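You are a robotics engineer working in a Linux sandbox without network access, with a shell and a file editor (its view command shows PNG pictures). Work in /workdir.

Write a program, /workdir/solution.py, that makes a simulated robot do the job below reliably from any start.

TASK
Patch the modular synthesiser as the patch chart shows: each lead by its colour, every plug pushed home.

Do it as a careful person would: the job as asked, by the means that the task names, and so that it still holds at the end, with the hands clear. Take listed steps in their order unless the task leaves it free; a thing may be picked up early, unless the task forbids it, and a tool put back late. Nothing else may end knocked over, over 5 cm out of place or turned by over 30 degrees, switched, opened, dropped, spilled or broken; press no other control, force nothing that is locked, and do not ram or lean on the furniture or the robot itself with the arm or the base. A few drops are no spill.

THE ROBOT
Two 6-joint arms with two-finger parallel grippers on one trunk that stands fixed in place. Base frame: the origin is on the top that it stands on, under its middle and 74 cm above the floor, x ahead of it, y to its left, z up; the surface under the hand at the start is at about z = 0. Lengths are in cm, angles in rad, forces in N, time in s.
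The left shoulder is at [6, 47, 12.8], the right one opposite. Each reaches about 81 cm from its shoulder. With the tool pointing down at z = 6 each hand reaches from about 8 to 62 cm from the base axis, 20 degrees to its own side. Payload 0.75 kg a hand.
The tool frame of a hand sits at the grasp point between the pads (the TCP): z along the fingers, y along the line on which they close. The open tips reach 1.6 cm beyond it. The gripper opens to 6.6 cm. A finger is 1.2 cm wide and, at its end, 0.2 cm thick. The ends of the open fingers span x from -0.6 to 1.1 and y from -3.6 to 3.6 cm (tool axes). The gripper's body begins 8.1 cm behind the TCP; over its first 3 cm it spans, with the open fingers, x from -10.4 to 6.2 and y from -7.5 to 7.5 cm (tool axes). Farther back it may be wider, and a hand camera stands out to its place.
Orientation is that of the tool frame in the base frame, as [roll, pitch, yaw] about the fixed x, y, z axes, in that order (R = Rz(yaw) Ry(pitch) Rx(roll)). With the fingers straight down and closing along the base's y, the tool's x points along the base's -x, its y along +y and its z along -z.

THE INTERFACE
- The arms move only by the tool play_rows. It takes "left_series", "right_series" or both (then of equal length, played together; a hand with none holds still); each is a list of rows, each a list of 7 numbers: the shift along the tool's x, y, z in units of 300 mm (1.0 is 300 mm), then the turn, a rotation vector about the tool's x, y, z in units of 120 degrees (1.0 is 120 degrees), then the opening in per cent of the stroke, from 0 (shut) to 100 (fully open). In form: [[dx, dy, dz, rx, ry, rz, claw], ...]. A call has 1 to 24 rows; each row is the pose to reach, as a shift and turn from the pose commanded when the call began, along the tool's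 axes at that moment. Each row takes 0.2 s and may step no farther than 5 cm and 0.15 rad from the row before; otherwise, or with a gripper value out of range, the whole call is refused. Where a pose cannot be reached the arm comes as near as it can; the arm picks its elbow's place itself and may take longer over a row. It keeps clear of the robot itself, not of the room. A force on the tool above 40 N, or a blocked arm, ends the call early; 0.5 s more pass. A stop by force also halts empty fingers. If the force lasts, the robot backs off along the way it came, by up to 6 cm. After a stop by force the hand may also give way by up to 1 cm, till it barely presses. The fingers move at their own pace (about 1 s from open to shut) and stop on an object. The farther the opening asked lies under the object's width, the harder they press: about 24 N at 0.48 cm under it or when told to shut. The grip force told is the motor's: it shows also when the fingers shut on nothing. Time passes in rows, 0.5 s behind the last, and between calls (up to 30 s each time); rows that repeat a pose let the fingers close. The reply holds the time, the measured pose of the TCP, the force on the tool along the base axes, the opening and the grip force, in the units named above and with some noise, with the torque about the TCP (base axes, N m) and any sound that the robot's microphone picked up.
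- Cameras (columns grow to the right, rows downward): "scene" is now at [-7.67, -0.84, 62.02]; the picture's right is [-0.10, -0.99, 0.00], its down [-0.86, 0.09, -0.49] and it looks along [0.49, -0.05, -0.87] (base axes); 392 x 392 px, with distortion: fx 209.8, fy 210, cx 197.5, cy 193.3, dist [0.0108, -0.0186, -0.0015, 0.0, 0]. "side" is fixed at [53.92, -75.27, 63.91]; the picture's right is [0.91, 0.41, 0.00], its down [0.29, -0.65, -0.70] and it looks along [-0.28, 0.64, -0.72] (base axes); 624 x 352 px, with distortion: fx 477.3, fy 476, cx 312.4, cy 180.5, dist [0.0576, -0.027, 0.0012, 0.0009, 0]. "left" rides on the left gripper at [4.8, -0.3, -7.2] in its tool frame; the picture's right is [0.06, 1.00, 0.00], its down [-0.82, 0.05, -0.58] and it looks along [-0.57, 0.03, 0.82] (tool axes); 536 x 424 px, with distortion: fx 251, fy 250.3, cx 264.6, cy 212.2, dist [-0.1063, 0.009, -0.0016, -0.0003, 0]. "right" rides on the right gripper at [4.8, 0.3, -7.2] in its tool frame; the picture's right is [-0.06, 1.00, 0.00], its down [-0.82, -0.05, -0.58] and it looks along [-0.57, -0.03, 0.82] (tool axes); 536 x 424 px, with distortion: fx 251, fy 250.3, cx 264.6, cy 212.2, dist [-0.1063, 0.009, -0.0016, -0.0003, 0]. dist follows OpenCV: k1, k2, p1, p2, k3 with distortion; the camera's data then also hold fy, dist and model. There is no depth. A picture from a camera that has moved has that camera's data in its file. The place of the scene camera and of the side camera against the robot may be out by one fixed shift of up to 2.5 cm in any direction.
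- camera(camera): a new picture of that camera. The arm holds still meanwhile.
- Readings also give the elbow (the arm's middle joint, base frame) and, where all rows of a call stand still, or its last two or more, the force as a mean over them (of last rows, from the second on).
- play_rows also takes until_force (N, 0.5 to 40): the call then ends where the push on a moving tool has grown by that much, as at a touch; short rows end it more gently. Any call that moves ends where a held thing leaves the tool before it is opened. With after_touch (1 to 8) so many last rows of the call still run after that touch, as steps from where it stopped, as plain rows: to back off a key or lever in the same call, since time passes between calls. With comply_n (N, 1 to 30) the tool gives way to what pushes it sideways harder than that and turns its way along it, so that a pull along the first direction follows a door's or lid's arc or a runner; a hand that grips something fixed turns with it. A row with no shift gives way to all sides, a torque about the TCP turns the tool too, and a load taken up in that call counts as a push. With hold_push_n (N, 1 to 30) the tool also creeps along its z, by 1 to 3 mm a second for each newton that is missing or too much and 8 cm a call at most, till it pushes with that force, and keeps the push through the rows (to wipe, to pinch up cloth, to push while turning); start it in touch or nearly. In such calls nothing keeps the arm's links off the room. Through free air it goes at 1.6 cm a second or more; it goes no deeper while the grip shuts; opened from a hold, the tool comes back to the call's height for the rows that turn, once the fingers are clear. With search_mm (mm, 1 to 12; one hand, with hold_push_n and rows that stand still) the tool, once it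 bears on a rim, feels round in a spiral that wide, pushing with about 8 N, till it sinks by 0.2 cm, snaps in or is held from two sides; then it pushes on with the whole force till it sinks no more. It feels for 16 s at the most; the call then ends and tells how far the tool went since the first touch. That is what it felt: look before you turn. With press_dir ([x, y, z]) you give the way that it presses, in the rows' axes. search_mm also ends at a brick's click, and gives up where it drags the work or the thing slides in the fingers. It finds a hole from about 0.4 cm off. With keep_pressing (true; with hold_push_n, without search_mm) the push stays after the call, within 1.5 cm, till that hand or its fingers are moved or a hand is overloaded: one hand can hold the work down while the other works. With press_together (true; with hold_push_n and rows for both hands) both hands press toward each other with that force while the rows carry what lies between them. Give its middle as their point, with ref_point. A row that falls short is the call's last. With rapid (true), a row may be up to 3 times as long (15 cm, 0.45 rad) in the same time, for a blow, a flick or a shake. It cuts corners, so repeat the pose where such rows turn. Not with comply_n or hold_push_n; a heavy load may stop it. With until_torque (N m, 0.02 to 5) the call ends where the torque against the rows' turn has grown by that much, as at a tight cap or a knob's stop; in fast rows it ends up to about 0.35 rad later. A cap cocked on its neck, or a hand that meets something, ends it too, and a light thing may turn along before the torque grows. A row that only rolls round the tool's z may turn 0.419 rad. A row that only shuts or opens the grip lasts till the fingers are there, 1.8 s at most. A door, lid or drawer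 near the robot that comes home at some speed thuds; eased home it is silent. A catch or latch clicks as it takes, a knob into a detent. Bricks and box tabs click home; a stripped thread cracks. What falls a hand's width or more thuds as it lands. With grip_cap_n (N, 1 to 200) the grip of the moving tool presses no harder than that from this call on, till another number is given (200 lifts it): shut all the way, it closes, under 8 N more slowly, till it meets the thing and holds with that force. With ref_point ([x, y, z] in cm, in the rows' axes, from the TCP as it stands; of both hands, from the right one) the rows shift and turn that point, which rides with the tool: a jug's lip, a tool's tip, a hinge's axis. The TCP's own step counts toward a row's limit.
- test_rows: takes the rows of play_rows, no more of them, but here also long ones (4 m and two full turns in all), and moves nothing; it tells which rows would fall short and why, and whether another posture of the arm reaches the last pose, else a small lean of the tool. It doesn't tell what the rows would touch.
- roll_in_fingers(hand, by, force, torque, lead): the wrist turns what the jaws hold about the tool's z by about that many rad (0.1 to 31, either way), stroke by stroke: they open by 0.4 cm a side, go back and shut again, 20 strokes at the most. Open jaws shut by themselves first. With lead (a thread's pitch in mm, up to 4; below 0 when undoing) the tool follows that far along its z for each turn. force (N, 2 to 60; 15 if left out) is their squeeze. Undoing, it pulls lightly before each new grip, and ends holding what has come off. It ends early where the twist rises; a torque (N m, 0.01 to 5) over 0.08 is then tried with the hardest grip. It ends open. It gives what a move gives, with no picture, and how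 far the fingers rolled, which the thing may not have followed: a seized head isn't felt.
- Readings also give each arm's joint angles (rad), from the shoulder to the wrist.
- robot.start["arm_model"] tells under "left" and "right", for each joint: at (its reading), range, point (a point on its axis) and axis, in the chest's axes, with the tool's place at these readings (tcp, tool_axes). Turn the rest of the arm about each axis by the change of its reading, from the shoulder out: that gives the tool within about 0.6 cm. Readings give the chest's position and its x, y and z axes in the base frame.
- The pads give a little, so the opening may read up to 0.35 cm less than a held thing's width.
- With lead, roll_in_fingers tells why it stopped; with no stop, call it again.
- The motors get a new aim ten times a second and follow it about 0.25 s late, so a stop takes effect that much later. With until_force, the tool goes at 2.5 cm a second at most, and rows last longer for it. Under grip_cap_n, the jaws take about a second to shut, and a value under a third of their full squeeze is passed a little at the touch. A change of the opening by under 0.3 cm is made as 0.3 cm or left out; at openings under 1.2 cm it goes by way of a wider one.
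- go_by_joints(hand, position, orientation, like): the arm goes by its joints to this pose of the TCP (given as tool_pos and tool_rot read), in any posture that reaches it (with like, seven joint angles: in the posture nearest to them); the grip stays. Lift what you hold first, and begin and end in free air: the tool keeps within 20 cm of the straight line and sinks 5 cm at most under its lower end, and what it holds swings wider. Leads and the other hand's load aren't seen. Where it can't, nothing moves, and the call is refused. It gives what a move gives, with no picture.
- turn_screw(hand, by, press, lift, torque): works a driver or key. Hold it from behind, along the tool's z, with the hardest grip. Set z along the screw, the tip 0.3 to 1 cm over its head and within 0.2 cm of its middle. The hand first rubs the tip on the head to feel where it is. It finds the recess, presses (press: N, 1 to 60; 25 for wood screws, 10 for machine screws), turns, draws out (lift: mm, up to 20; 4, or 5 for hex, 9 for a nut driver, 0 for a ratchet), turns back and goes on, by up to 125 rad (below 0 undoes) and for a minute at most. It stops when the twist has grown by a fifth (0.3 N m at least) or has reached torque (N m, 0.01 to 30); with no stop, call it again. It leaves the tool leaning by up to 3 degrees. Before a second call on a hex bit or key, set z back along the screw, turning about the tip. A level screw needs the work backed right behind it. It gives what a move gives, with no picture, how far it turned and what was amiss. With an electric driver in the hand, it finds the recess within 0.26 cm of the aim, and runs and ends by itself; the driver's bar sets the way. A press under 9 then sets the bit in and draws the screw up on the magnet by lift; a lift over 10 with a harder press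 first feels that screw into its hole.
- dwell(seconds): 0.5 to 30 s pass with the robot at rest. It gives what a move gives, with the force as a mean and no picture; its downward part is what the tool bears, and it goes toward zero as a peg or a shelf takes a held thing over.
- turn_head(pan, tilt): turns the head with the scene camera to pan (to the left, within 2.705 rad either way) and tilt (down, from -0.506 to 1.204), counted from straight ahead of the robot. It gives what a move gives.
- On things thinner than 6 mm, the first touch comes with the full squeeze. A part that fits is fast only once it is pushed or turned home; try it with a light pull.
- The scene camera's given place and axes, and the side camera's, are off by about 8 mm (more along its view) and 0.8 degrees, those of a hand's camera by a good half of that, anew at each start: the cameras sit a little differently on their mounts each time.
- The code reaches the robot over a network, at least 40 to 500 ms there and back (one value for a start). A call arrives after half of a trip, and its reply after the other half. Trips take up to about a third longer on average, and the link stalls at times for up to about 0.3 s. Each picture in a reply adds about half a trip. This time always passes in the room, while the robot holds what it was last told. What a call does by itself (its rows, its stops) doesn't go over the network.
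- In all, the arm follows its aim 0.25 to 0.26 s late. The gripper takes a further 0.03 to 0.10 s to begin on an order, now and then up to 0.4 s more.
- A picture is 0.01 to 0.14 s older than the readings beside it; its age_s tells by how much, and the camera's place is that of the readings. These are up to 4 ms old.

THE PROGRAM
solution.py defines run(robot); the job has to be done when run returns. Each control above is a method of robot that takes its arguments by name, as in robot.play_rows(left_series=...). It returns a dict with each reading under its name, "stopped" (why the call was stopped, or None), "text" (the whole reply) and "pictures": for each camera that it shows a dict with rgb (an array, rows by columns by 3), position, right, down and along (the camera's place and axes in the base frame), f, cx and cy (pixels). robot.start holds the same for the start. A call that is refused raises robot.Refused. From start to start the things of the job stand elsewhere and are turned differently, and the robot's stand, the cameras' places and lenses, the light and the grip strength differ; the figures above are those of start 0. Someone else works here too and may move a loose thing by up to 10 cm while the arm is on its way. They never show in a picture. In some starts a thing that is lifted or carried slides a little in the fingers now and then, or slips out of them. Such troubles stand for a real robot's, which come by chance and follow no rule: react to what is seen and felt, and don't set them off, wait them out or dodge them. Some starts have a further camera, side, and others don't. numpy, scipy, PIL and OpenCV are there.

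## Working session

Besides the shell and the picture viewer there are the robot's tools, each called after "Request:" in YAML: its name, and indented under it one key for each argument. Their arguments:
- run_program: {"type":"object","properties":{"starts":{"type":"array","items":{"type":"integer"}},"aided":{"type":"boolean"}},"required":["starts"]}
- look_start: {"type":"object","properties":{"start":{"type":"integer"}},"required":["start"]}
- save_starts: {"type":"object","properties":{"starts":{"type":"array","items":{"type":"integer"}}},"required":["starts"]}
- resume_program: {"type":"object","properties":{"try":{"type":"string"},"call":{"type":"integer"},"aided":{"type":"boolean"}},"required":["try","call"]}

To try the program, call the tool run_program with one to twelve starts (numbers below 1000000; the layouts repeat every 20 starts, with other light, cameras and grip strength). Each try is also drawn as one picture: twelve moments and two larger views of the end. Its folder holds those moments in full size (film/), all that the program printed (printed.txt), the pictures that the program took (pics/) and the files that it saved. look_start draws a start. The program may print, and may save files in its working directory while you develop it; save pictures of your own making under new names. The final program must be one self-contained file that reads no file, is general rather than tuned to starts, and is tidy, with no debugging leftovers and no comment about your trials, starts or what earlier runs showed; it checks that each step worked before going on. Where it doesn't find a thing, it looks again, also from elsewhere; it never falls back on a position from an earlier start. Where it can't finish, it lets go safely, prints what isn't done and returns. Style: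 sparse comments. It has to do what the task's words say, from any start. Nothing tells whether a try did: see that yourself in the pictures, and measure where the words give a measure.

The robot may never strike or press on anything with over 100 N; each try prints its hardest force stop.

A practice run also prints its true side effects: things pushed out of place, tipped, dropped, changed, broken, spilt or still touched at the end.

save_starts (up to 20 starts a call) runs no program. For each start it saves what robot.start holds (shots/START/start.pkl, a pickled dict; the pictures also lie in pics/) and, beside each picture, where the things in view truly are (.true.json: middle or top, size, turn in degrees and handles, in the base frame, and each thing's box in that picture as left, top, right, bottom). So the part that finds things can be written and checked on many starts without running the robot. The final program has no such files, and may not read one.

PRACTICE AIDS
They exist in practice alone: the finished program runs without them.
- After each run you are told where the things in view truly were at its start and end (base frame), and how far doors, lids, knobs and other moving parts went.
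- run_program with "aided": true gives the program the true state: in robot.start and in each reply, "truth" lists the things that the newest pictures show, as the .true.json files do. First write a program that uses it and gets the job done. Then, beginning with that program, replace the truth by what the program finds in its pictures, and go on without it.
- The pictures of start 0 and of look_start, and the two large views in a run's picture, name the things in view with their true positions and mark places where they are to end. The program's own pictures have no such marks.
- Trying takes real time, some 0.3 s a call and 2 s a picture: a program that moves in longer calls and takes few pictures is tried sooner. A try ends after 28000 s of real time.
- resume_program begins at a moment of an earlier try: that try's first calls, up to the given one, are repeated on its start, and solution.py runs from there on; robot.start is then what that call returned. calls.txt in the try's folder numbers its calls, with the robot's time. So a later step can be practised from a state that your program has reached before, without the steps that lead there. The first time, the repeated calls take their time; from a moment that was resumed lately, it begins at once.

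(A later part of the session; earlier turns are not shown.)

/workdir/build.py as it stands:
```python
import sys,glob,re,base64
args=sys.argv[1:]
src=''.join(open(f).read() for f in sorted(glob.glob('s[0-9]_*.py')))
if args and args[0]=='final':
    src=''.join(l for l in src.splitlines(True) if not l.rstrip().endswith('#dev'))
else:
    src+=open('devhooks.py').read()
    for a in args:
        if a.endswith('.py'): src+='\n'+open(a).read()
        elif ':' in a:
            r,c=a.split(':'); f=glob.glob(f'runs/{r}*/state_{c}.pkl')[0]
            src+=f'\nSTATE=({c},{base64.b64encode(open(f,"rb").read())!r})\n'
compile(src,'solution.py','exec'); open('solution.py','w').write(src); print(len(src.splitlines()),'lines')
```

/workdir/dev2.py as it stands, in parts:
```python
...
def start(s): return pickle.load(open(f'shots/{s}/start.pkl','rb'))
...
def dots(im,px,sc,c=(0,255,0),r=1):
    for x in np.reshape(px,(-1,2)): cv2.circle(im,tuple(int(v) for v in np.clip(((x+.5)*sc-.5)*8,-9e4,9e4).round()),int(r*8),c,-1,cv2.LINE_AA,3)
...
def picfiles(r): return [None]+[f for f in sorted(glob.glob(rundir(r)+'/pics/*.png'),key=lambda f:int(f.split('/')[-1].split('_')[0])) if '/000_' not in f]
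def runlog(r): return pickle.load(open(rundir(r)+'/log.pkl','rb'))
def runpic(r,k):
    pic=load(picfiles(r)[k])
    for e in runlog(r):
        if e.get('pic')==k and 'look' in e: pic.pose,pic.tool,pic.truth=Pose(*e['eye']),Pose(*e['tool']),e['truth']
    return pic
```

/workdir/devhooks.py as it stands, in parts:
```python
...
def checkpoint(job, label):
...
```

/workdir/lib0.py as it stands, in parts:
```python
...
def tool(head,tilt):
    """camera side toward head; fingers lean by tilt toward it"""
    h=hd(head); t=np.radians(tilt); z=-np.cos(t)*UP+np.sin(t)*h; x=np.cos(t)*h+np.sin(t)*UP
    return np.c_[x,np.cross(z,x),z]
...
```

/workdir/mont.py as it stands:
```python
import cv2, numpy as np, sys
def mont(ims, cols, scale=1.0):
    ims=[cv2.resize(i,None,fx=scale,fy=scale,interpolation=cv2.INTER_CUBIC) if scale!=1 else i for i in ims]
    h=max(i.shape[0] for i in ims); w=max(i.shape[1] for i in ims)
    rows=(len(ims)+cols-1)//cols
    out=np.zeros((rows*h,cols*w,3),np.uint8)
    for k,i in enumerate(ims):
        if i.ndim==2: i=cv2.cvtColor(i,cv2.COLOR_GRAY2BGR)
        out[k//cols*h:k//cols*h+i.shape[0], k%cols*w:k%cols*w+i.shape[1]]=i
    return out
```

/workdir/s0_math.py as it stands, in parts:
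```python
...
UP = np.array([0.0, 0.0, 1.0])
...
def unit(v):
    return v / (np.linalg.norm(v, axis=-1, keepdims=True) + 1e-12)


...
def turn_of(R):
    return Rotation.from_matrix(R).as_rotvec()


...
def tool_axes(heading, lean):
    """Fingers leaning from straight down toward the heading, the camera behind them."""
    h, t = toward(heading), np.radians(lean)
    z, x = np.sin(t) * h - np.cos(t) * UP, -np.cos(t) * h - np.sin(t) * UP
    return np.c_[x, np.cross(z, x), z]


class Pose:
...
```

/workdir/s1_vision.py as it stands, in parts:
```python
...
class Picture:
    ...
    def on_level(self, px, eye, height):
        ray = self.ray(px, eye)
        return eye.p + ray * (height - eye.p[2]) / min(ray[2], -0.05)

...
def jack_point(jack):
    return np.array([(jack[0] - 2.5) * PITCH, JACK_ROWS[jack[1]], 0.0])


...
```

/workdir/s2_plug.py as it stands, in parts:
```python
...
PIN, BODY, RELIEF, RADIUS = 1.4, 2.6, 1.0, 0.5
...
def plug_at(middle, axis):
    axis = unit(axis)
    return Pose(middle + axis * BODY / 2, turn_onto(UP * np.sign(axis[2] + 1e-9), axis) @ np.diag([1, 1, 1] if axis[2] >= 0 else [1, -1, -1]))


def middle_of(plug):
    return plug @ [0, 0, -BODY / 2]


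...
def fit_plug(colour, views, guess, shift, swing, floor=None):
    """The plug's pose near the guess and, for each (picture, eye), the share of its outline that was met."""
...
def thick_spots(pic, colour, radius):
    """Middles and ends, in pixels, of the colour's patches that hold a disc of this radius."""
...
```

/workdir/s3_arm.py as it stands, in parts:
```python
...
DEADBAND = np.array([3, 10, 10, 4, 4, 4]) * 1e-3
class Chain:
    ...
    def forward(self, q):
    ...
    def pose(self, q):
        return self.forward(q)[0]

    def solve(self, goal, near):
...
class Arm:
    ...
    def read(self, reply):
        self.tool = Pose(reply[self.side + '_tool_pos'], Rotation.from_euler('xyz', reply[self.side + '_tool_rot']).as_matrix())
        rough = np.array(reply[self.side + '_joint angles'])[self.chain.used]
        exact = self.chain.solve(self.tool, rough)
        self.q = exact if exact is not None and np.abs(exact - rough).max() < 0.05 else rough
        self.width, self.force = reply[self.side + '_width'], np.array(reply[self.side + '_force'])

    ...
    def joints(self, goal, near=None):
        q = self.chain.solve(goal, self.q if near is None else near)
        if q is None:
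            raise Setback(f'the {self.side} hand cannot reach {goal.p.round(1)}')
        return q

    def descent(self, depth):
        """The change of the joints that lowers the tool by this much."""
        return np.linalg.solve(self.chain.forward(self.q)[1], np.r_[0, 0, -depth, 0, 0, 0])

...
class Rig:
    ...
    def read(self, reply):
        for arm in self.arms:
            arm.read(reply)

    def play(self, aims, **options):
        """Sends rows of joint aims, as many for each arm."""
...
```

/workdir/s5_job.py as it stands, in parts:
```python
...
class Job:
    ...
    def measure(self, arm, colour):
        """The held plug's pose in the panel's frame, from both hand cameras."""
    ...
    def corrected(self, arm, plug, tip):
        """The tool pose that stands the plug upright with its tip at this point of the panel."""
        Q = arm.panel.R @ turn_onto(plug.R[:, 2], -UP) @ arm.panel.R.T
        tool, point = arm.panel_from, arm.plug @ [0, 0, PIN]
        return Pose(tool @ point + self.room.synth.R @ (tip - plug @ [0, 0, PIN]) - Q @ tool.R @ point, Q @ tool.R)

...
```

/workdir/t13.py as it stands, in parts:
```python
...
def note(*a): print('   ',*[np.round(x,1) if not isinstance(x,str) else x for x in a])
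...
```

Request:
resume_program:
  try: "010_start0"
  call: 65
  aided: true

```text
start 0: the program ran to its end; ended at 174 s after 36 calls; force stops 0; side effects: synth red lead a is still touched; synth red lead b is still touched; picture: runs/011_start0/film.png
truly, at the start (base frame, cm): red synth lead middle [29.1, 23.5, 0.2]; red plug middle [21.3, 22.4, 0.5], turned 112.0 degrees; red plug middle [22.6, 19.0, 0.5], turned 112.0 degrees; yellow synth lead middle [21.3, -23.7, 0.2]; yellow plug middle [13.4, -23.0, 0.5], turned 98.0 degrees; yellow plug middle [13.9, -26.6, 0.5], turned 98.0 degrees; blue synth lead middle [48.4, 27.7, 0.2]; blue plug middle [41.3, 31.3, 0.5], turned 77.0 degrees; blue plug middle [40.5, 27.8, 0.5], turned 76.0 degrees; green synth lead middle [47.9, -41.6, 0.2]; green plug middle [42.3, -36.0, 0.5], turned 58.0 degrees; green plug middle [40.4, -39.1, 0.5], turned 58.0 degrees; purple synth lead middle [49.4, 23.9, 0.4]; purple plug middle [41.4, 23.4, 0.5], turned 105.0 degrees; purple plug middle [42.5, 20.3, 0.5], turned 104.0 degrees; modular synthesiser middle [30.2, -3.7, 3.1], turned -77.0 degrees
truly, at the end (base frame, cm): red synth lead middle [29.3, 6.2, 17.3]; red plug middle [28.3, 3.7, 8.2], turned -150.0 degrees; red plug middle [30.5, 9.5, 11.5], turned -112.0 degrees; yellow synth lead middle [21.3, -23.7, 0.2]; yellow plug middle [13.4, -23.0, 0.5], turned 98.0 degrees; yellow plug middle [13.9, -26.6, 0.5], turned 98.0 degrees; blue synth lead middle [48.4, 27.7, 0.2]; blue plug middle [41.3, 31.3, 0.5], turned 77.0 degrees; blue plug middle [40.5, 27.8, 0.5], turned 76.0 degrees; green synth lead middle [47.9, -41.6, 0.2]; green plug middle [42.3, -36.0, 0.5], turned 58.0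 degrees; green plug middle [40.4, -39.1, 0.5], turned 58.0 degrees; purple synth lead middle [49.4, 23.9, 0.4]; purple plug middle [41.4, 23.4, 0.5], turned 105.0 degrees; purple plug middle [42.5, 20.3, 0.5], turned 104.0 degrees; modular synthesiser middle [30.2, -3.7, 3.1], turned -77.0 degrees
<run_path>.Setback: a move was refused: row 2 steps farther than a row can; nothing moved
```

```bash
cd /workdir && cat $(ls -td runs/*|head -1)/notes.txt | cut -c1-260
```

```text
[66 p0] still [  0.2  -0.2 -11.3] [-3.11, 0.949, -2.672] [1.408, 0.482, 0.0, 1.63, -1.196, 0.81, 1.742] [-0.5, 2.2, 2.8]
[67 p0] still [  0.2   0.  -11.6] [-3.11, 0.95, -2.67] [1.408, 0.483, 0.0, 1.63, -1.196, 0.81, 1.742] [-0.8, 1.7, 2.1]
[68 p0] still [  0.2  -0.2 -12. ] [-3.109, 0.948, -2.67] [1.408, 0.483, 0.0, 1.63, -1.196, 0.81, 1.742] [-0.6, 1.0, 2.3]
[76 p0] rise3,3 mean [-0.98  0.61 -2.1 ] std [0.65 0.71 1.11]
[76 p0] [[ 0.04  1.35  0.98 -1.42 -0.51 -0.14 -0.89 -0.66]
 [ 1.35 -0.56 -0.27  0.76  0.87 -1.1  -0.71 -0.04]
 [-1.07 -0.23  0.15  0.11 -0.59 -0.29  0.75  1.44]
 [-0.74  0.05 -0.18 -1.88 -1.29 -0.86 -1.81 -1.14]
 [ 1.15  0.16  0.97  0.94  1.73  0.5   0.21 -0.76]
 [-1.53 -3.37 -0.65 -1.31 -0.81 -3.51 -2.25 -3.34]]
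[84 p0] rise5,3 mean [ 0.29  0.22 -0.91] std [1.07 1.05 0.57]
[84 p0] [[ 1.38 -0.67  0.05  0.83 -1.38 -1.31  0.28  0.03]
 [ 0.67 -1.02 -1.15  0.34  0.09  0.42 -0.72  0.03]
 [ 0.12  1.41  0.37  1.25 -0.12  1.06  1.02  0.76]
 [-0.68  0.27  2.05  0.77 -0.12  0.31  1.32 -1.63]
 [-0.27 -1.28 -1.05  0.36 -0.09  1.28  2.02  0.77]
 [-1.62 -0.81 -0.87 -0.85 -1.58 -0.56  0.28 -1.26]]
[92 p0] rise5,7 mean [-0.64  0.56 -1.19] std [0.56 0.69 0.72]
[92 p0] [[-1.06  0.86 -0.93  1.08 -0.68  0.66 -0.85  1.39]
 [ 0.96 -0.93 -1.26  1.13 -1.48  1.01  0.42 -1.05]
 [ 0.55  0.91  1.07 -0.08  0.44 -0.65  0.92 -0.05]
 [-1.04 -1.06 -1.57 -0.18 -0.32  0.34 -0.45 -0.79]
 [ 0.14  1.43 -0.14  1.37  0.48  1.29  0.48 -0.55]
 [-1.65 -1.11 -2.77 -0.92 -1.04 -0.15 -1.22 -0.65]]
[100 p0] dither mean [  0.68  -1.45 -11.35] std [0.85 0.99 2.36]
[100 p0] [[  1.18  -1.43   0.98  -0.76   0.99  -1.01   0.57  -1.48]
 [ -0.23   0.52   1.16   0.81  -1.31  -0.37  -0.96  -0.71]
 [  0.27   1.26   0.48  -0.86   0.98  -0.55  -0.31  -0.24]
 [  1.42   0.23   0.42   1.16  -0.49   1.91   1.33  -0.52]
 [ -2.37  -2.32   0.14  -2.71  -0.49  -2.03  -0.54  -1.29]
 [-13.17 -11.66 -10.68 -14.74 -12.08 -11.05  -5.99 -11.46]]
[100 p0] Traceback (most recent call last):
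  File "solution.py", line 542, in play
    reply = self.robot.play_rows(**series, **options)
  File "solution.py", line 1044, in call
    o = getattr(self.r, name)(**kw)
    return self._answer()
           ~~~~~~~~~~~~^^
Refused: row 2 steps farther than a row can; nothing moved

During handling of the above exception, another exception occurred:

Traceback (most recent call last):
  File "solution.py", line 1106, in run
    resumed(job)
    ~~~~~~~^^^^^
  File "solution.py", line 1135, in resumed
    trial('dither1',lambda aim:aim+np.outer([1,-.9,.8,-.7,.62,-.54,.46,-.38,.3,-.22,.15,-.08,0,0],amp))
    ~~~~~^^^^^^^^^^^^^^^^^^^^^^^^^^^^^^^^^^^^^^^^^^^^^^^^^^^^^^^^^^^^^^^^^^^^^^^^^^^^^^^^^^^^^^^^^^^^^^
  File "solution.py", line 1128, in trial
    rig.play({arm:make(aim)}); D.append((arm.tool.p-base.p-off)*10); PP.append(off*10)
    ~~~~~~~~^^^^^^^^^^^^^^^^^
  File "solution.py", line 544, in play
    raise Setback(f'a move was refused: {refusal}')
<run_path>.Setback: a move was refused: row 2 steps farther than a row can; nothing moved

[100 p0] t 174.3 real time 179.96 cpu 0.71
```

```bash
cd /workdir && cat > e4.py <<'E'
def resumed(job):
    rig=job.rig; arm=rig.right; hole=jack_point((1,0))
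    def m(label):
        plug=job.measure(arm,'red'); note('>>',label,'tip',plug@[0,0,PIN]-hole,'axis',plug.R[:2,2],'F',arm.force,'d',(arm.aim-arm.q)*1000,'p',arm.tool.p); return plug
    def sink(d,rows=4):
        rig.play({arm:arm.aim+np.outer(np.r_[np.linspace(0,1,rows+1)[1:],1],arm.descent(d))})
    plug=m('start'); lead=arm.aim-arm.q
    rise=arm.descent(-1.5); rise=np.sign(rise)*np.maximum(np.abs(rise),4*DEADBAND)
    aim=arm.joints(job.corrected(arm,plug,hole+UP*.4))+lead
    rig.play({arm:np.r_[[aim+rise*.7],aim+np.outer(np.r_[1,np.linspace(1,0,7),0],rise)]}); plug=m('hover')
    for k in range(8):
        sink(.4); plug=m(f'sink{k}')
        if np.linalg.norm(arm.force)>25: break
    checkpoint(job,'sunk')
E
python3 build.py e4.py 010:65
```

```text
1131 lines
```

Request:
resume_program:
  try: "010_start0"
  call: 65
  aided: true

```text
start 0: the program ran to its end; ended at 101 s after 29 calls; force stops 0; side effects: synth red lead a is still touched; synth red lead b is still touched; picture: runs/012_start0/film.png
truly, at the start (base frame, cm): red synth lead middle [29.1, 23.5, 0.2]; red plug middle [21.3, 22.4, 0.5], turned 112.0 degrees; red plug middle [22.6, 19.0, 0.5], turned 112.0 degrees; yellow synth lead middle [21.3, -23.7, 0.2]; yellow plug middle [13.4, -23.0, 0.5], turned 98.0 degrees; yellow plug middle [13.9, -26.6, 0.5], turned 98.0 degrees; blue synth lead middle [48.4, 27.7, 0.2]; blue plug middle [41.3, 31.3, 0.5], turned 77.0 degrees; blue plug middle [40.5, 27.8, 0.5], turned 76.0 degrees; green synth lead middle [47.9, -41.6, 0.2]; green plug middle [42.3, -36.0, 0.5], turned 58.0 degrees; green plug middle [40.4, -39.1, 0.5], turned 58.0 degrees; purple synth lead middle [49.4, 23.9, 0.4]; purple plug middle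 [41.4, 23.4, 0.5], turned 105.0 degrees; purple plug middle [42.5, 20.3, 0.5], turned 104.0 degrees; modular synthesiser middle [30.2, -3.7, 3.1], turned -77.0 degrees
truly, at the end (base frame, cm): red synth lead middle [30.1, 6.3, 16.5]; red plug middle [29.1, 4.1, 7.0], turned -149.0 degrees; red plug middle [30.5, 9.5, 11.5], turned -112.0 degrees; yellow synth lead middle [21.3, -23.7, 0.2]; yellow plug middle [13.4, -23.0, 0.5], turned 98.0 degrees; yellow plug middle [13.9, -26.6, 0.5], turned 98.0 degrees; blue synth lead middle [48.4, 27.7, 0.2]; blue plug middle [41.3, 31.3, 0.5], turned 77.0 degrees; blue plug middle [40.5, 27.8, 0.5], turned 76.0 degrees; green synth lead middle [47.9, -41.6, 0.2]; green plug middle [42.3, -36.0, 0.5], turned 58.0 degrees; green plug middle [40.4, -39.1, 0.5], turned 58.0 degrees; purple synth lead middle [49.4, 23.9, 0.4]; purple plug middle [41.4, 23.4, 0.5], turned 105.0 degrees; purple plug middle [42.5, 20.3, 0.5], turned 104.0 degrees; modular synthesiser middle [30.2, -3.7, 3.1], turned -77.0 degrees
```

```bash
cd /workdir && grep -v "panel " $(ls -td runs/*|head -1)/notes.txt | sed 's/face.*axis.*\] \[(/[(/' | cut -c1-260
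```

```text
[67 p2] plug [0.7, 0.44] in hand [ 2.1  -0.01  1.39] [0.82 0.01 0.57] [([28.5, 3.9, 8.3], 2), ([30.5, 9.4, 11.6], 1)]
[67 p2] >> start tip [-0.24  0.04  0.76] axis [-0.02  0.  ] F [-0.3  1.3  3.5] d [-0.22  9.88  2.42  5.97 -5.95 -3.14] p [27.96  4.13  9.65]
[70 p4] plug [0.74, 0.46] in hand [ 2.12 -0.03  1.39] [0.83 0.   0.55] [([28.5, 3.9, 7.8], 1), ([30.5, 9.4, 11.6], 1)]
[70 p4] >> hover tip [-0.15  0.    0.33] axis [ 0.02 -0.02] F [ 0.5 -0.4  2.3] d [-1.24  2.99  8.23  5.36 -4.92 -4.05] p [27.97  4.18  9.16]
[73 p6] plug [0.66, 0.32] in hand [ 2.13 -0.01  1.37] [0.85 0.01 0.53] [([28.6, 3.8, 7.5], 1), ([30.5, 9.4, 11.6], 1)]
[73 p6] >> sink0 tip [-0.03  0.04 -0.03] axis [ 0.02 -0.05] F [-0.4  3.   2.2] d [ 0.96  3.71  9.09  1.49 -6.85  5.21] p [28.08  4.1   8.79]
[76 p8] plug [0.64, 0.42] in hand [ 2.17 -0.02  1.38] [ 0.84 -0.    0.55] [([28.6, 3.8, 7.5], 1), ([30.5, 9.5, 11.6], 1)]
[76 p8] >> sink1 tip [ 0.01  0.1  -0.11] axis [ 0.03 -0.02] F [-1.6 -1.5  5.8] d [ -0.21   9.32   9.55   2.54 -12.62   9.88] p [28.09  4.07  8.74]
[79 p10] plug [0.7, 0.34] in hand [ 2.15 -0.04  1.3 ] [ 0.85 -0.01  0.52] [([28.7, 3.9, 7.5], 2), ([30.5, 9.5, 11.6], 1)]
[79 p10] >> sink2 tip [-0.    0.11 -0.05] axis [ 0.04 -0.04] F [-2.3  0.2  7.6] d [ -0.57  14.11  10.76   9.56 -15.25   7.11] p [28.15  4.13  8.73]
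[82 p12] plug [0.66, 0.42] in hand [ 2.2  -0.06  1.21] [ 0.89 -0.03  0.45] [([28.7, 3.9, 7.1], 7), ([30.5, 9.5, 11.6], 1)]
[82 p12] >> sink3 tip [-0.02 -0.05 -0.4 ] axis [ 0.08 -0.11] F [-1.   0.5  9.1] d [ -0.47  14.41  10.87  12.24 -15.12   6.62] p [28.17  4.15  8.38]
[85 p14] plug [0.6, 0.42] in hand [ 2.23 -0.09  1.13] [ 0.92 -0.05  0.4 ] [([28.8, 4.0, 7.1], 10), ([30.5, 9.5, 11.6], 1)]
[85 p14] >> sink4 tip [ 0.   -0.07 -0.42] axis [ 0.1  -0.16] F [ 0.4  3.  11. ] d [ -0.23  16.88  12.77  22.16 -17.09   1.04] p [28.27  4.24  8.3 ]
[88 p16] plug [0.68, 0.36] in hand [ 2.23 -0.1   1.07] [ 0.93 -0.06  0.36] [([28.9, 4.0, 7.1], 12), ([30.5, 9.5, 11.6], 1)]
[88 p16] >> sink5 tip [ 0.07 -0.07 -0.41] axis [ 0.11 -0.19] F [-0.5  0.  12.4] d [  0.62  22.27  15.69  20.04 -20.18   6.15] p [28.35  4.26  8.28]
[91 p18] plug [0.56, 0.36] in hand [ 2.24 -0.1   0.99] [ 0.94 -0.06  0.32] [([29.0, 4.1, 7.0], 15), ([30.5, 9.5, 11.6], 1)]
[91 p18] >> sink6 tip [ 0.06 -0.06 -0.41] axis [ 0.12 -0.22] F [-0.1  0.3 14.1] d [  1.61  27.82  14.76  26.84 -18.54   4.74] p [28.42  4.31  8.22]
[94 p20] plug [0.48, 0.42] in hand [ 2.26 -0.1   0.89] [ 0.97 -0.07  0.25] [([29.1, 4.1, 7.0], 18), ([30.5, 9.5, 11.5], 1)]
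[94 p20] >> sink7 tip [ 0.06 -0.08 -0.42] axis [ 0.13 -0.29] F [-0.8  1.8 17.4] d [  3.82  32.64  16.1   29.04 -18.14   6.15] p [28.55  4.34  8.15]
[94 p20] CHECKPOINT sunk t 100.6
[94 p20] t 100.6 real time 52.45 cpu 3.82
```

```bash
cd /workdir && cat > crop.py <<'E'
exec(open('dev2.py').read())
# crop.py run cols scale halfw halfh nomarks ks...   (centred on the plug marks)
r=sys.argv[1]; cols=int(sys.argv[2]); sc=float(sys.argv[3]); hw,hh=int(sys.argv[4]),int(sys.argv[5]); F=picfiles(r); ks=[]
for a in sys.argv[7:]:
    a=[int(x) for x in a.split('-')]; ks+=range(a[0],min(a[-1],len(F)-1)+1)
marks={}
for e in runlog(r):
    if 'marks' in e: marks.setdefault(e['pic'],[]).append(e['marks'])
ims=[]
for k in ks:
    i=cv2.imread(F[k]); i=cv2.resize((255*(i/255.)**0.6).astype('uint8'),None,fx=sc,fy=sc,interpolation=cv2.INTER_CUBIC)
    pl=[px for px,c in marks.get(k,[]) if c==(255,255,0)]
    c=(pl[-1].mean(0)+pl[-1][-1])/2 if pl else np.array([265,110])
    if sys.argv[6]=='1':
        for px,col in marks.get(k,[]): dots(i,px,sc,col,.6)
    x0=int(np.clip(c[0]-hw,0,536-2*hw)*sc); y0=int(np.clip(c[1]-hh,0,424-2*hh)*sc)
    i=i[y0:y0+int(2*hh*sc),x0:x0+int(2*hw*sc)][::-1,::-1].copy()
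    cv2.putText(i,f"p{k}",(4,16),0,0.55,(0,255,255),1); ims.append(i)
cv2.imwrite('v/a.png',mont(ims,cols))
E
ls runs/012_start0/pics | head -5; python3 crop.py last 5 2.6 60 80 0 3 7 9 11 19 4 8 10 12 20
```

```text
079_left.json
079_left.png
080_right.json
080_right.png
081_left.json
```

View /workdir/v/a.png

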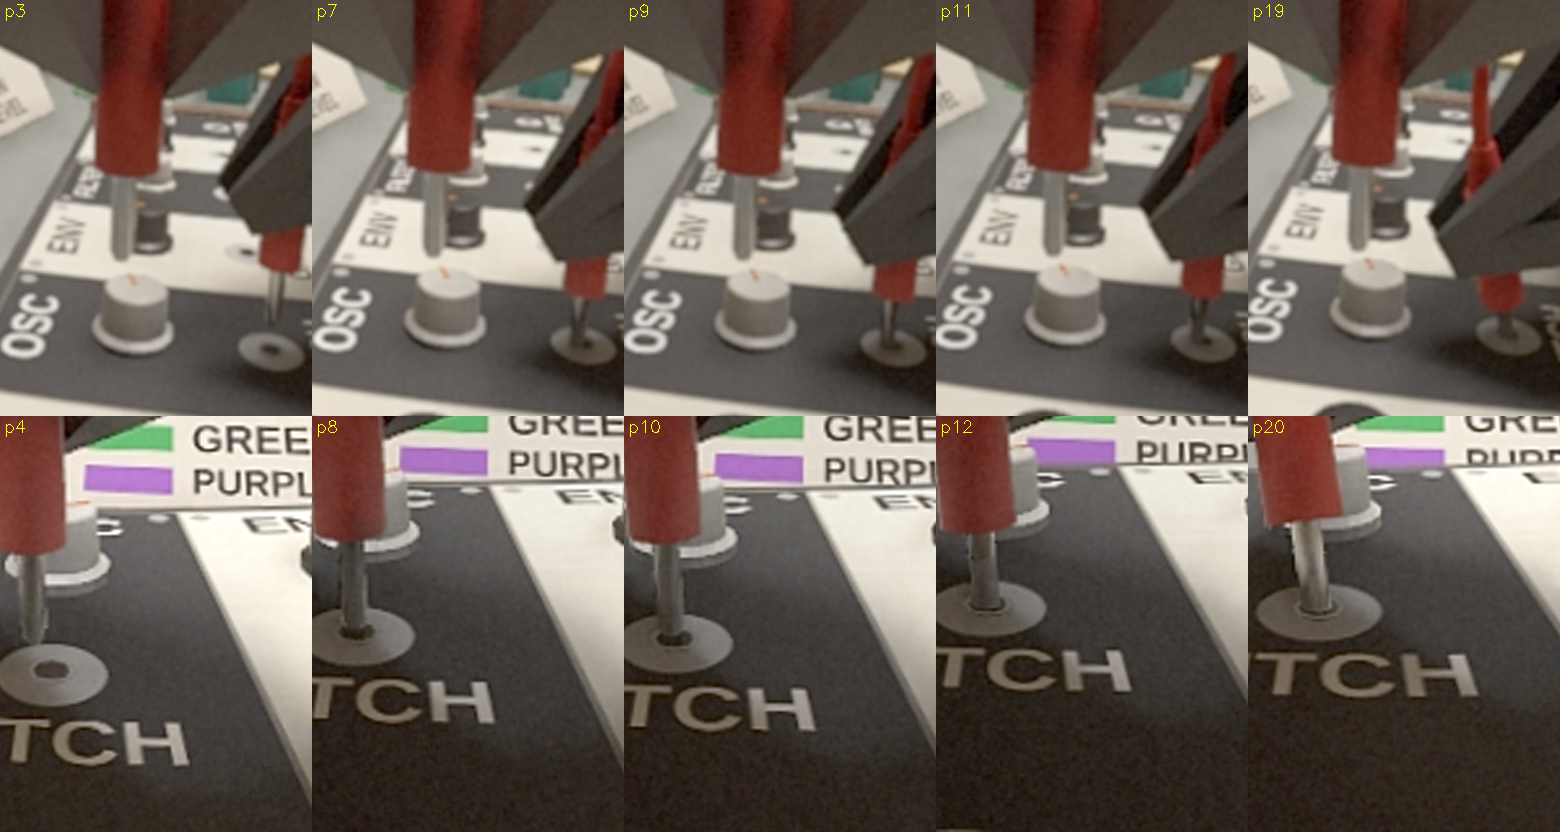

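```bash
cd /workdir && grep "panel right" runs/012_start0/notes.txt; python3 - <<'E'
exec(open('dev2.py').read())
np.set_printoptions(precision=2)
st=start(0); arm=Arm(st,'right')
L=[e for e in runlog('012') if 'aim' in e]
D=[];T=[]
for e in L:
    J=arm.chain.forward(e['q'])[1].copy(); J[:3]/=100
    tau=-J.T@np.r_[e['force'],e['moment']]; D.append(e['aim']-e['q']); T.append(tau); print(D[-1]*1000,tau,e['force'],e['moment'])
D=np.array(D);T=np.array(T)
for j in range(6): print(j,np.polyfit(D[:,j],T[:,j],1),np.corrcoef(D[:,j],T[:,j])[0,1])
print(J.T@[0,0,-1,0,0,0])
E
sed -n 1,12p start0/*.txt 2>/dev/null | cut -c1-200
```

```text
[66 p1] panel right 151 0.78 [29.93 -3.55  5.23]
[69 p3] panel right 154 0.77 [29.94 -3.52  5.23]
[72 p5] panel right 161 0.77 [29.92 -3.53  5.22]
[75 p7] panel right 160 0.77 [29.91 -3.53  5.21]
[78 p9] panel right 156 0.76 [29.9  -3.55  5.22]
[81 p11] panel right 139 0.66 [30.   -3.56  5.19]
[84 p13] panel right 139 0.67 [30.   -3.56  5.2 ]
[87 p15] panel right 155 0.76 [29.9  -3.54  5.21]
[90 p17] panel right 150 0.74 [29.91 -3.54  5.21]
[93 p19] panel right 149 0.76 [29.92 -3.55  5.22]
[-1.24  2.99  8.23  5.36 -4.92 -4.05] [ 0.21  1.31  0.79  0.22  0.01 -0.04] [ 0.5 -0.4  2.3] [0.1, 0.13, 0.13]
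[ 0.96  3.71  9.09  1.49 -6.85  5.21] [-0.67  1.24  1.49  0.31  0.3  -0.08] [-0.4  3.   2.2] [-0.06, 0.01, -0.2]
[ -0.21   9.32   9.55   2.54 -12.62   9.88] [-0.31  2.91  1.36  0.34 -0.47 -0.02] [-1.6 -1.5  5.8] [-0.14, 0.07, -0.18]
[ -0.57  14.11  10.76   9.56 -15.25   7.11] [-1.    3.94  2.4   0.7  -0.28  0.02] [-2.3  0.2  7.6] [-0.17, -0.05, -0.22]
[ -0.47  14.41  10.87  12.24 -15.12   6.62] [-0.39  4.73  3.    0.94 -0.45  0.03] [-1.   0.5  9.1] [-0.21, -0.02, -0.23]
[ -0.23  16.88  12.77  22.16 -17.09   1.04] [-0.22  5.96  4.47  1.43 -0.28 -0.01] [ 0.4  3.  11. ] [-0.14, -0.06, -0.24]
[  0.62  22.27  15.69  20.04 -20.18   6.15] [ 0.01  6.55  4.05  1.33 -0.79  0.  ] [-0.5  0.  12.4] [-0.18, -0.06, -0.27]
[  1.61  27.82  14.76  26.84 -18.54   4.74] [ 0.14  7.49  4.72  1.57 -0.88  0.02] [-0.1  0.3 14.1] [-0.19, -0.06, -0.26]
[  3.82  32.64  16.1   29.04 -18.14   6.15] [-0.6   9.39  6.27  2.05 -0.71  0.03] [-0.8  1.8 17.4] [-0.16, -0.09, -0.22]
0 [-39.56  -0.29] -0.15075770117841944
1 [270.12   0.51] 0.9883385229690059
2 [580.12  -3.78] 0.9372529186501016
3 [60.5   0.12] 0.979894541390049
4 [63.21  0.51] 0.8715095083838236
5 [ 2.89 -0.02] 0.32481273043784187
[ 0.    0.54  0.34  0.11 -0.05 -0.  ]
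```

```bash
cd /workdir && cat > e5.py <<'E'
STIFF=np.array([150,270,450,60,60,30.])
def resumed(job):
    rig=job.rig; arm=rig.right; hole=jack_point((1,0))
    def m(label):
        plug=job.measure(arm,'red'); note('>>',label,'tip',plug@[0,0,PIN]-hole,'axis',plug.R[:2,2],'F',arm.force,'d',(arm.aim-arm.q)*1000,'p',arm.tool.p); return plug
    plug=m('start'); lead=arm.aim-arm.q
    goal=job.corrected(arm,plug,hole); qg=arm.joints(goal)
    rise=arm.descent(-1.5); rise=np.sign(rise)*np.maximum(np.abs(rise),4*DEADBAND)
    qh=arm.joints(goal.moved(.3*UP))
    rig.play({arm:qh+lead+np.outer([.7,1.3,1.3,1,.75,.6,.6],rise)})
    for k in (.4,.25,.12,0):
        q=qh+k*rise; rig.play({arm:arm.aim+np.outer([.5,1],q-arm.q)}); note('approach',k,(arm.q-q)*1000,(arm.tool.p-arm.chain.pose(q).p)*10)
    plug=m('hover'); goal=job.corrected(arm,plug,hole)
    per_n=arm.chain.forward(arm.q)[1][2]/-100/STIFF
    for k in range(14):
        h=arm.tool.p[2]-goal.p[2]
        line=arm.joints(goal.moved(h*UP)); off=arm.tool.p-goal.p
        moved=True if k==0 else last-h>.12
        step=line-arm.q+(arm.descent(.3) if moved else 3*per_n)
        rig.play({arm:arm.aim+np.outer([.5,1],step)}); last=h
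        note('push',k,moved,'off',arm.tool.p-goal.p,'rot',np.degrees(turn_of(arm.tool.R@goal.R.T)))
        plug=m(f'sink{k}')
        if np.linalg.norm(arm.force)>32 or plug.p[2]<.08: break
    checkpoint(job,'sunk')
E
python3 build.py e5.py 010:65
```

```text
1141 lines
```

Request:
resume_program:
  try: "010_start0"
  call: 65
  aided: true

```text
start 0: the program ran to its end; ended at 104 s after 42 calls; force stops 0; side effects: synth red lead a is still touched; synth red lead b is still touched; picture: runs/013_start0/film.png
truly, at the start (base frame, cm): red synth lead middle [29.1, 23.5, 0.2]; red plug middle [21.3, 22.4, 0.5], turned 112.0 degrees; red plug middle [22.6, 19.0, 0.5], turned 112.0 degrees; yellow synth lead middle [21.3, -23.7, 0.2]; yellow plug middle [13.4, -23.0, 0.5], turned 98.0 degrees; yellow plug middle [13.9, -26.6, 0.5], turned 98.0 degrees; blue synth lead middle [48.4, 27.7, 0.2]; blue plug middle [41.3, 31.3, 0.5], turned 77.0 degrees; blue plug middle [40.5, 27.8, 0.5], turned 76.0 degrees; green synth lead middle [47.9, -41.6, 0.2]; green plug middle [42.3, -36.0, 0.5], turned 58.0 degrees; green plug middle [40.4, -39.1, 0.5], turned 58.0 degrees; purple synth lead middle [49.4, 23.9, 0.4]; purple plug middle [41.4, 23.4, 0.5], turned 105.0 degrees; purple plug middle [42.5, 20.3, 0.5], turned 104.0 degrees; modular synthesiser middle [30.2, -3.7, 3.1], turned -77.0 degrees
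truly, at the end (base frame, cm): red synth lead middle [28.9, 5.6, 16.0]; red plug middle [28.5, 3.7, 6.1], turned -151.0 degrees; red plug middle [30.5, 9.5, 11.5], turned -112.0 degrees; yellow synth lead middle [21.3, -23.7, 0.2]; yellow plug middle [13.4, -23.0, 0.5], turned 98.0 degrees; yellow plug middle [13.9, -26.6, 0.5], turned 98.0 degrees; blue synth lead middle [48.4, 27.7, 0.2]; blue plug middle [41.3, 31.3, 0.5], turned 77.0 degrees; blue plug middle [40.5, 27.8, 0.5], turned 76.0 degrees; green synth lead middle [47.9, -41.6, 0.2]; green plug middle [42.3, -36.0, 0.5], turned 58.0 degrees; green plug middle [40.4, -39.1, 0.5], turned 58.0 degrees; purple synth lead middle [49.4, 23.9, 0.4]; purple plug middle [41.4, 23.4, 0.5], turned 105.0 degrees; purple plug middle [42.5, 20.3, 0.5], turned 104.0 degrees; modular synthesiser middle [30.2, -3.7, 3.1], turned -77.0 degrees
```

```bash
cd /workdir && grep -v "panel " $(ls -td runs/*|head -1)/notes.txt | sed 's/face.*axis.*\] \[(/[(/; s/, (\[30.*//; s/ d \[.*//; s/  */ /g' | cut -c1-260
```

```text
[67 p2] plug [0.68, 0.44] in hand [ 2.1 -0.01 1.39] [0.82 0.01 0.57] [([28.5, 3.9, 8.3], 2)
[67 p2] >> start tip [-0.24 0.05 0.76] axis [-0.02 0. ] F [-0.3 1.3 3.5]
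[69 p2] approach 0.4 [-4.09 -1.88 2.91 -4.11 -3.15 1.55] [ 1.95 -0.84 0.4 ]
[70 p2] approach 0.25 [-2.44 -4.04 1.44 1.22 -1.42 -1.91] [ 0.99 -0.64 1.5 ]
[71 p2] approach 0.12 [ 0.2 2.19 -0.32 -2.93 2.47 5.11] [ 0.34 -0.19 -0.65]
[72 p2] approach 0 [ 1.69 4.67 -3.32 -6.16 3.97 7.37] [ 0.06 0.8 -0.53]
[74 p4] plug [0.74, 0.38] in hand [ 2.11 -0.03 1.39] [0.82 0. 0.57] [([28.6, 3.9, 7.9], 2)
[74 p4] >> hover tip [-0.12 0.09 0.37] axis [0.02 0. ] F [-0.7 2.1 2.4]
[75 p4] push 0 True off [-0.14 0.01 -0.18] rot [-0.49 0.29 -0.18]
[77 p6] plug [0.66, 0.28] in hand [ 2.1 -0.01 1.38] [0.82 0. 0.57] [([28.4, 3.7, 7.5], 1)
[77 p6] >> sink0 tip [-0.03 -0.11 -0.05] axis [-0. -0.] F [1. 2.4 2.5]
[78 p6] push 1 True off [-0.08 -0.01 -0.36] rot [-0.08 -0.21 0.35]
[80 p8] plug [0.66, 0.34] in hand [ 2.11 -0.03 1.36] [ 0.83 -0.01 0.55] [([28.5, 3.7, 7.3], 1)
[80 p8] >> sink1 tip [ 0.02 -0.03 -0.21] axis [ 0.01 -0.01] F [-1.5 1.4 4.3]
[81 p8] push 2 True off [-0.08 -0.01 -0.44] rot [ 0.03 -0.21 0.38]
[83 p10] plug [0.7, 0.38] in hand [ 2.12 -0.03 1.37] [ 0.83 -0.01 0.55] [([28.5, 3.7, 7.2], 1)
[83 p10] >> sink2 tip [ 0.02 -0.03 -0.31] axis [ 0.01 -0.01] F [-0.8 0.6 5. ]
[84 p10] push 3 False off [-0.08 -0.04 -0.61] rot [0.16 0.05 0.19]
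[86 p12] plug [0.64, 0.4] in hand [ 2.12 -0.02 1.37] [ 0.83 -0.01 0.55] [([28.5, 3.7, 7.1], 0)
[86 p12] >> sink3 tip [ 0.02 -0.04 -0.46] axis [ 0. -0.02] F [-1.4 -2.7 6. ]
[87 p12] push 4 True off [-0.07 -0.03 -0.93] rot [-0. 0.22 0.09]
[89 p14] plug [0.68, 0.36] in hand [ 2.1 -0.03 1.41] [ 0.83 -0.01 0.56] [([28.5, 3.7, 6.7], 0)
[89 p14] >> sink4 tip [ 0.01 -0.04 -0.79] axis [ 0. -0.01] F [-1.6 -5.5 4.9]
[90 p14] push 5 True off [ 0.01 0.03 -1.06] rot [-0.23 -0.15 -0.02]
[92 p16] plug [0.72, 0.4] in hand [ 2.13 -0.04 1.37] [ 0.85 -0.01 0.52] [([28.6, 3.8, 6.6], 2)
[92 p16] >> sink5 tip [ 0.01 -0.04 -0.89] axis [ 0.02 -0.05] F [ -2.6 -10. 9.9]
[93 p16] push 6 True off [ 0.04 0.05 -1.07] rot [ 0.17 -0.27 -0.29]
[95 p18] plug [0.7, 0.44] in hand [ 2.14 -0.05 1.33] [ 0.86 -0.02 0.51] [([28.6, 3.8, 6.6], 4)
[95 p18] >> sink6 tip [ 0.01 -0.03 -0.89] axis [ 0.02 -0.06] F [-4.3 -3.7 11.8]
[96 p18] push 7 False off [ 0.06 0.08 -1.08] rot [ 0.29 -0.21 -0.1 ]
[98 p20] plug [0.7, 0.4] in hand [ 2.14 -0.07 1.33] [ 0.87 -0.03 0.5 ] [([28.6, 3.8, 6.6], 4)
[98 p20] >> sink7 tip [ 0.03 -0.03 -0.89] axis [ 0.04 -0.07] F [-4.3 -5.6 14.7]
[99 p20] push 8 False off [ 0.06 0.08 -1.09] rot [ 0.13 -0.03 0.21]
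[101 p22] plug [0.74, 0.38] in hand [ 2.14 -0.06 1.33] [ 0.87 -0.03 0.5 ] [([28.6, 3.8, 6.6], 4)
[101 p22] >> sink8 tip [ 0.03 -0.03 -0.89] axis [ 0.03 -0.08] F [-3.2 -2.1 16.5]
[102 p22] push 9 False off [ 0.07 0.08 -1.11] rot [0.11 0.15 0.3 ]
[104 p24] plug [0.66, 0.44] in hand [ 2.13 -0.05 1.3 ] [ 0.87 -0.03 0.5 ] [([28.6, 3.8, 6.6], 4)
[104 p24] >> sink9 tip [ 0.03 -0.05 -0.89] axis [ 0.03 -0.08] F [-2.5 -3.3 19.5]
[105 p24] TEXT ['heard: snap']
[105 p24] push 10 False off [-0.02 -0.05 -1.74] rot [ 0.11 0.92 -0.44]
[107 p26] plug [0.52, 0.38] in hand [ 2.19 -0.03 1.39] [ 0.84 -0. 0.54] [([28.5, 3.7, 6.1], 1)
[107 p26] >> sink10 tip [ 0.03 -0.11 -1.63] axis [-0. -0.04] F [ 0.6 4.4 17.9]
[107 p26] CHECKPOINT sunk t 103.3
[107 p26] t 103.3 real time 64.36 cpu 4.99
```

```bash
cd /workdir && cat > t11.py <<'E'
exec(open('dev2.py').read())
def note(*a): print(*a)
st=start(0); arm=Arm(st,'left'); ch=arm.chain
sh=ch.points[0]
for lean in (5,12,20,30,40):
  row=[]
  for z in (33,36,39,42):
    ok=[r for r in range(20,70) if ch.solve(Pose([sh[0]+r*np.cos(-1),sh[1]+r*np.sin(-1),z],tool_axes(np.degrees(-1),lean)),ch.zero) is not None]
    row.append((z,min(ok,default=0),max(ok,default=0)))
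  print(lean,row)
pic=runpic('010',6)
radius = 0.3 * pic.data['f'] * -pic.pose.R[2, 2] / (pic.pose.p[2] - .5)
for spot in thick_spots(pic,'red',radius):
    middle, end = (pic.on_level(px, pic.pose, .5) for px in spot); print(spot,middle,unit(end-middle))
    for sh in (.9,(.5,.5,.7),.4):
      for way in (1,-1):
        p,s=fit_plug('red', [(pic, pic.pose)], plug_at(middle, way * (end - middle)), sh, 0.12); print(sh,way,middle_of(p),p.R[:,2],s)
E
python3 t11.py
```

```text
5 [(33, 31, 46), (36, 29, 43), (39, 28, 37), (42, 0, 0)]
12 [(33, 33, 49), (36, 32, 47), (39, 30, 43), (42, 28, 38)]
20 [(33, 36, 53), (36, 35, 50), (39, 34, 47), (42, 32, 43)]
30 [(33, 40, 57), (36, 39, 55), (39, 37, 52), (42, 36, 48)]
40 [(33, 43, 61), (36, 42, 59), (39, 41, 56), (42, 40, 53)]
(array([214.735, 192.824]), array([215.958, 195.608])) [22.825 17.653  0.5  ] [0.919 0.393 0.   ]
0.9 1 [23.319 17.889  0.523] [ 0.903  0.428 -0.016] [0.6]
0.9 -1 [22.374 17.512  0.715] [-0.914 -0.405 -0.012] [1.0]
(0.5, 0.5, 0.7) 1 [23.247 17.85   0.499] [ 0.901  0.433 -0.02 ] [0.6]
(0.5, 0.5, 0.7) -1 [22.402 17.496  0.626] [-0.915 -0.403 -0.011] [0.98]
0.4 1 [23.175 17.835  0.578] [ 0.904  0.427 -0.018] [0.6]
0.4 -1 [22.426 17.487  0.566] [-0.917 -0.399 -0.002] [0.96]
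(array([250.061, 179.773]), array([251.147, 182.614])) [21.355 20.977  0.5  ] [0.92  0.392 0.   ]
0.9 1 [21.816 21.204  0.584] [ 0.915  0.403 -0.011] [0.54]
0.9 -1 [18.937 19.948  0.745] [0.908 0.419 0.002] [0.08]
(0.5, 0.5, 0.7) 1 [21.437 21.041  0.604] [ 0.915  0.404 -0.011] [0.52]
(0.5, 0.5, 0.7) -1 [18.952 19.942  0.575] [0.909 0.416 0.002] [0.08]
0.4 1 [21.773 21.189  0.621] [ 0.915  0.403 -0.011] [0.5]
0.4 -1 [18.964 19.943  0.551] [0.91  0.414 0.003] [0.08]
```

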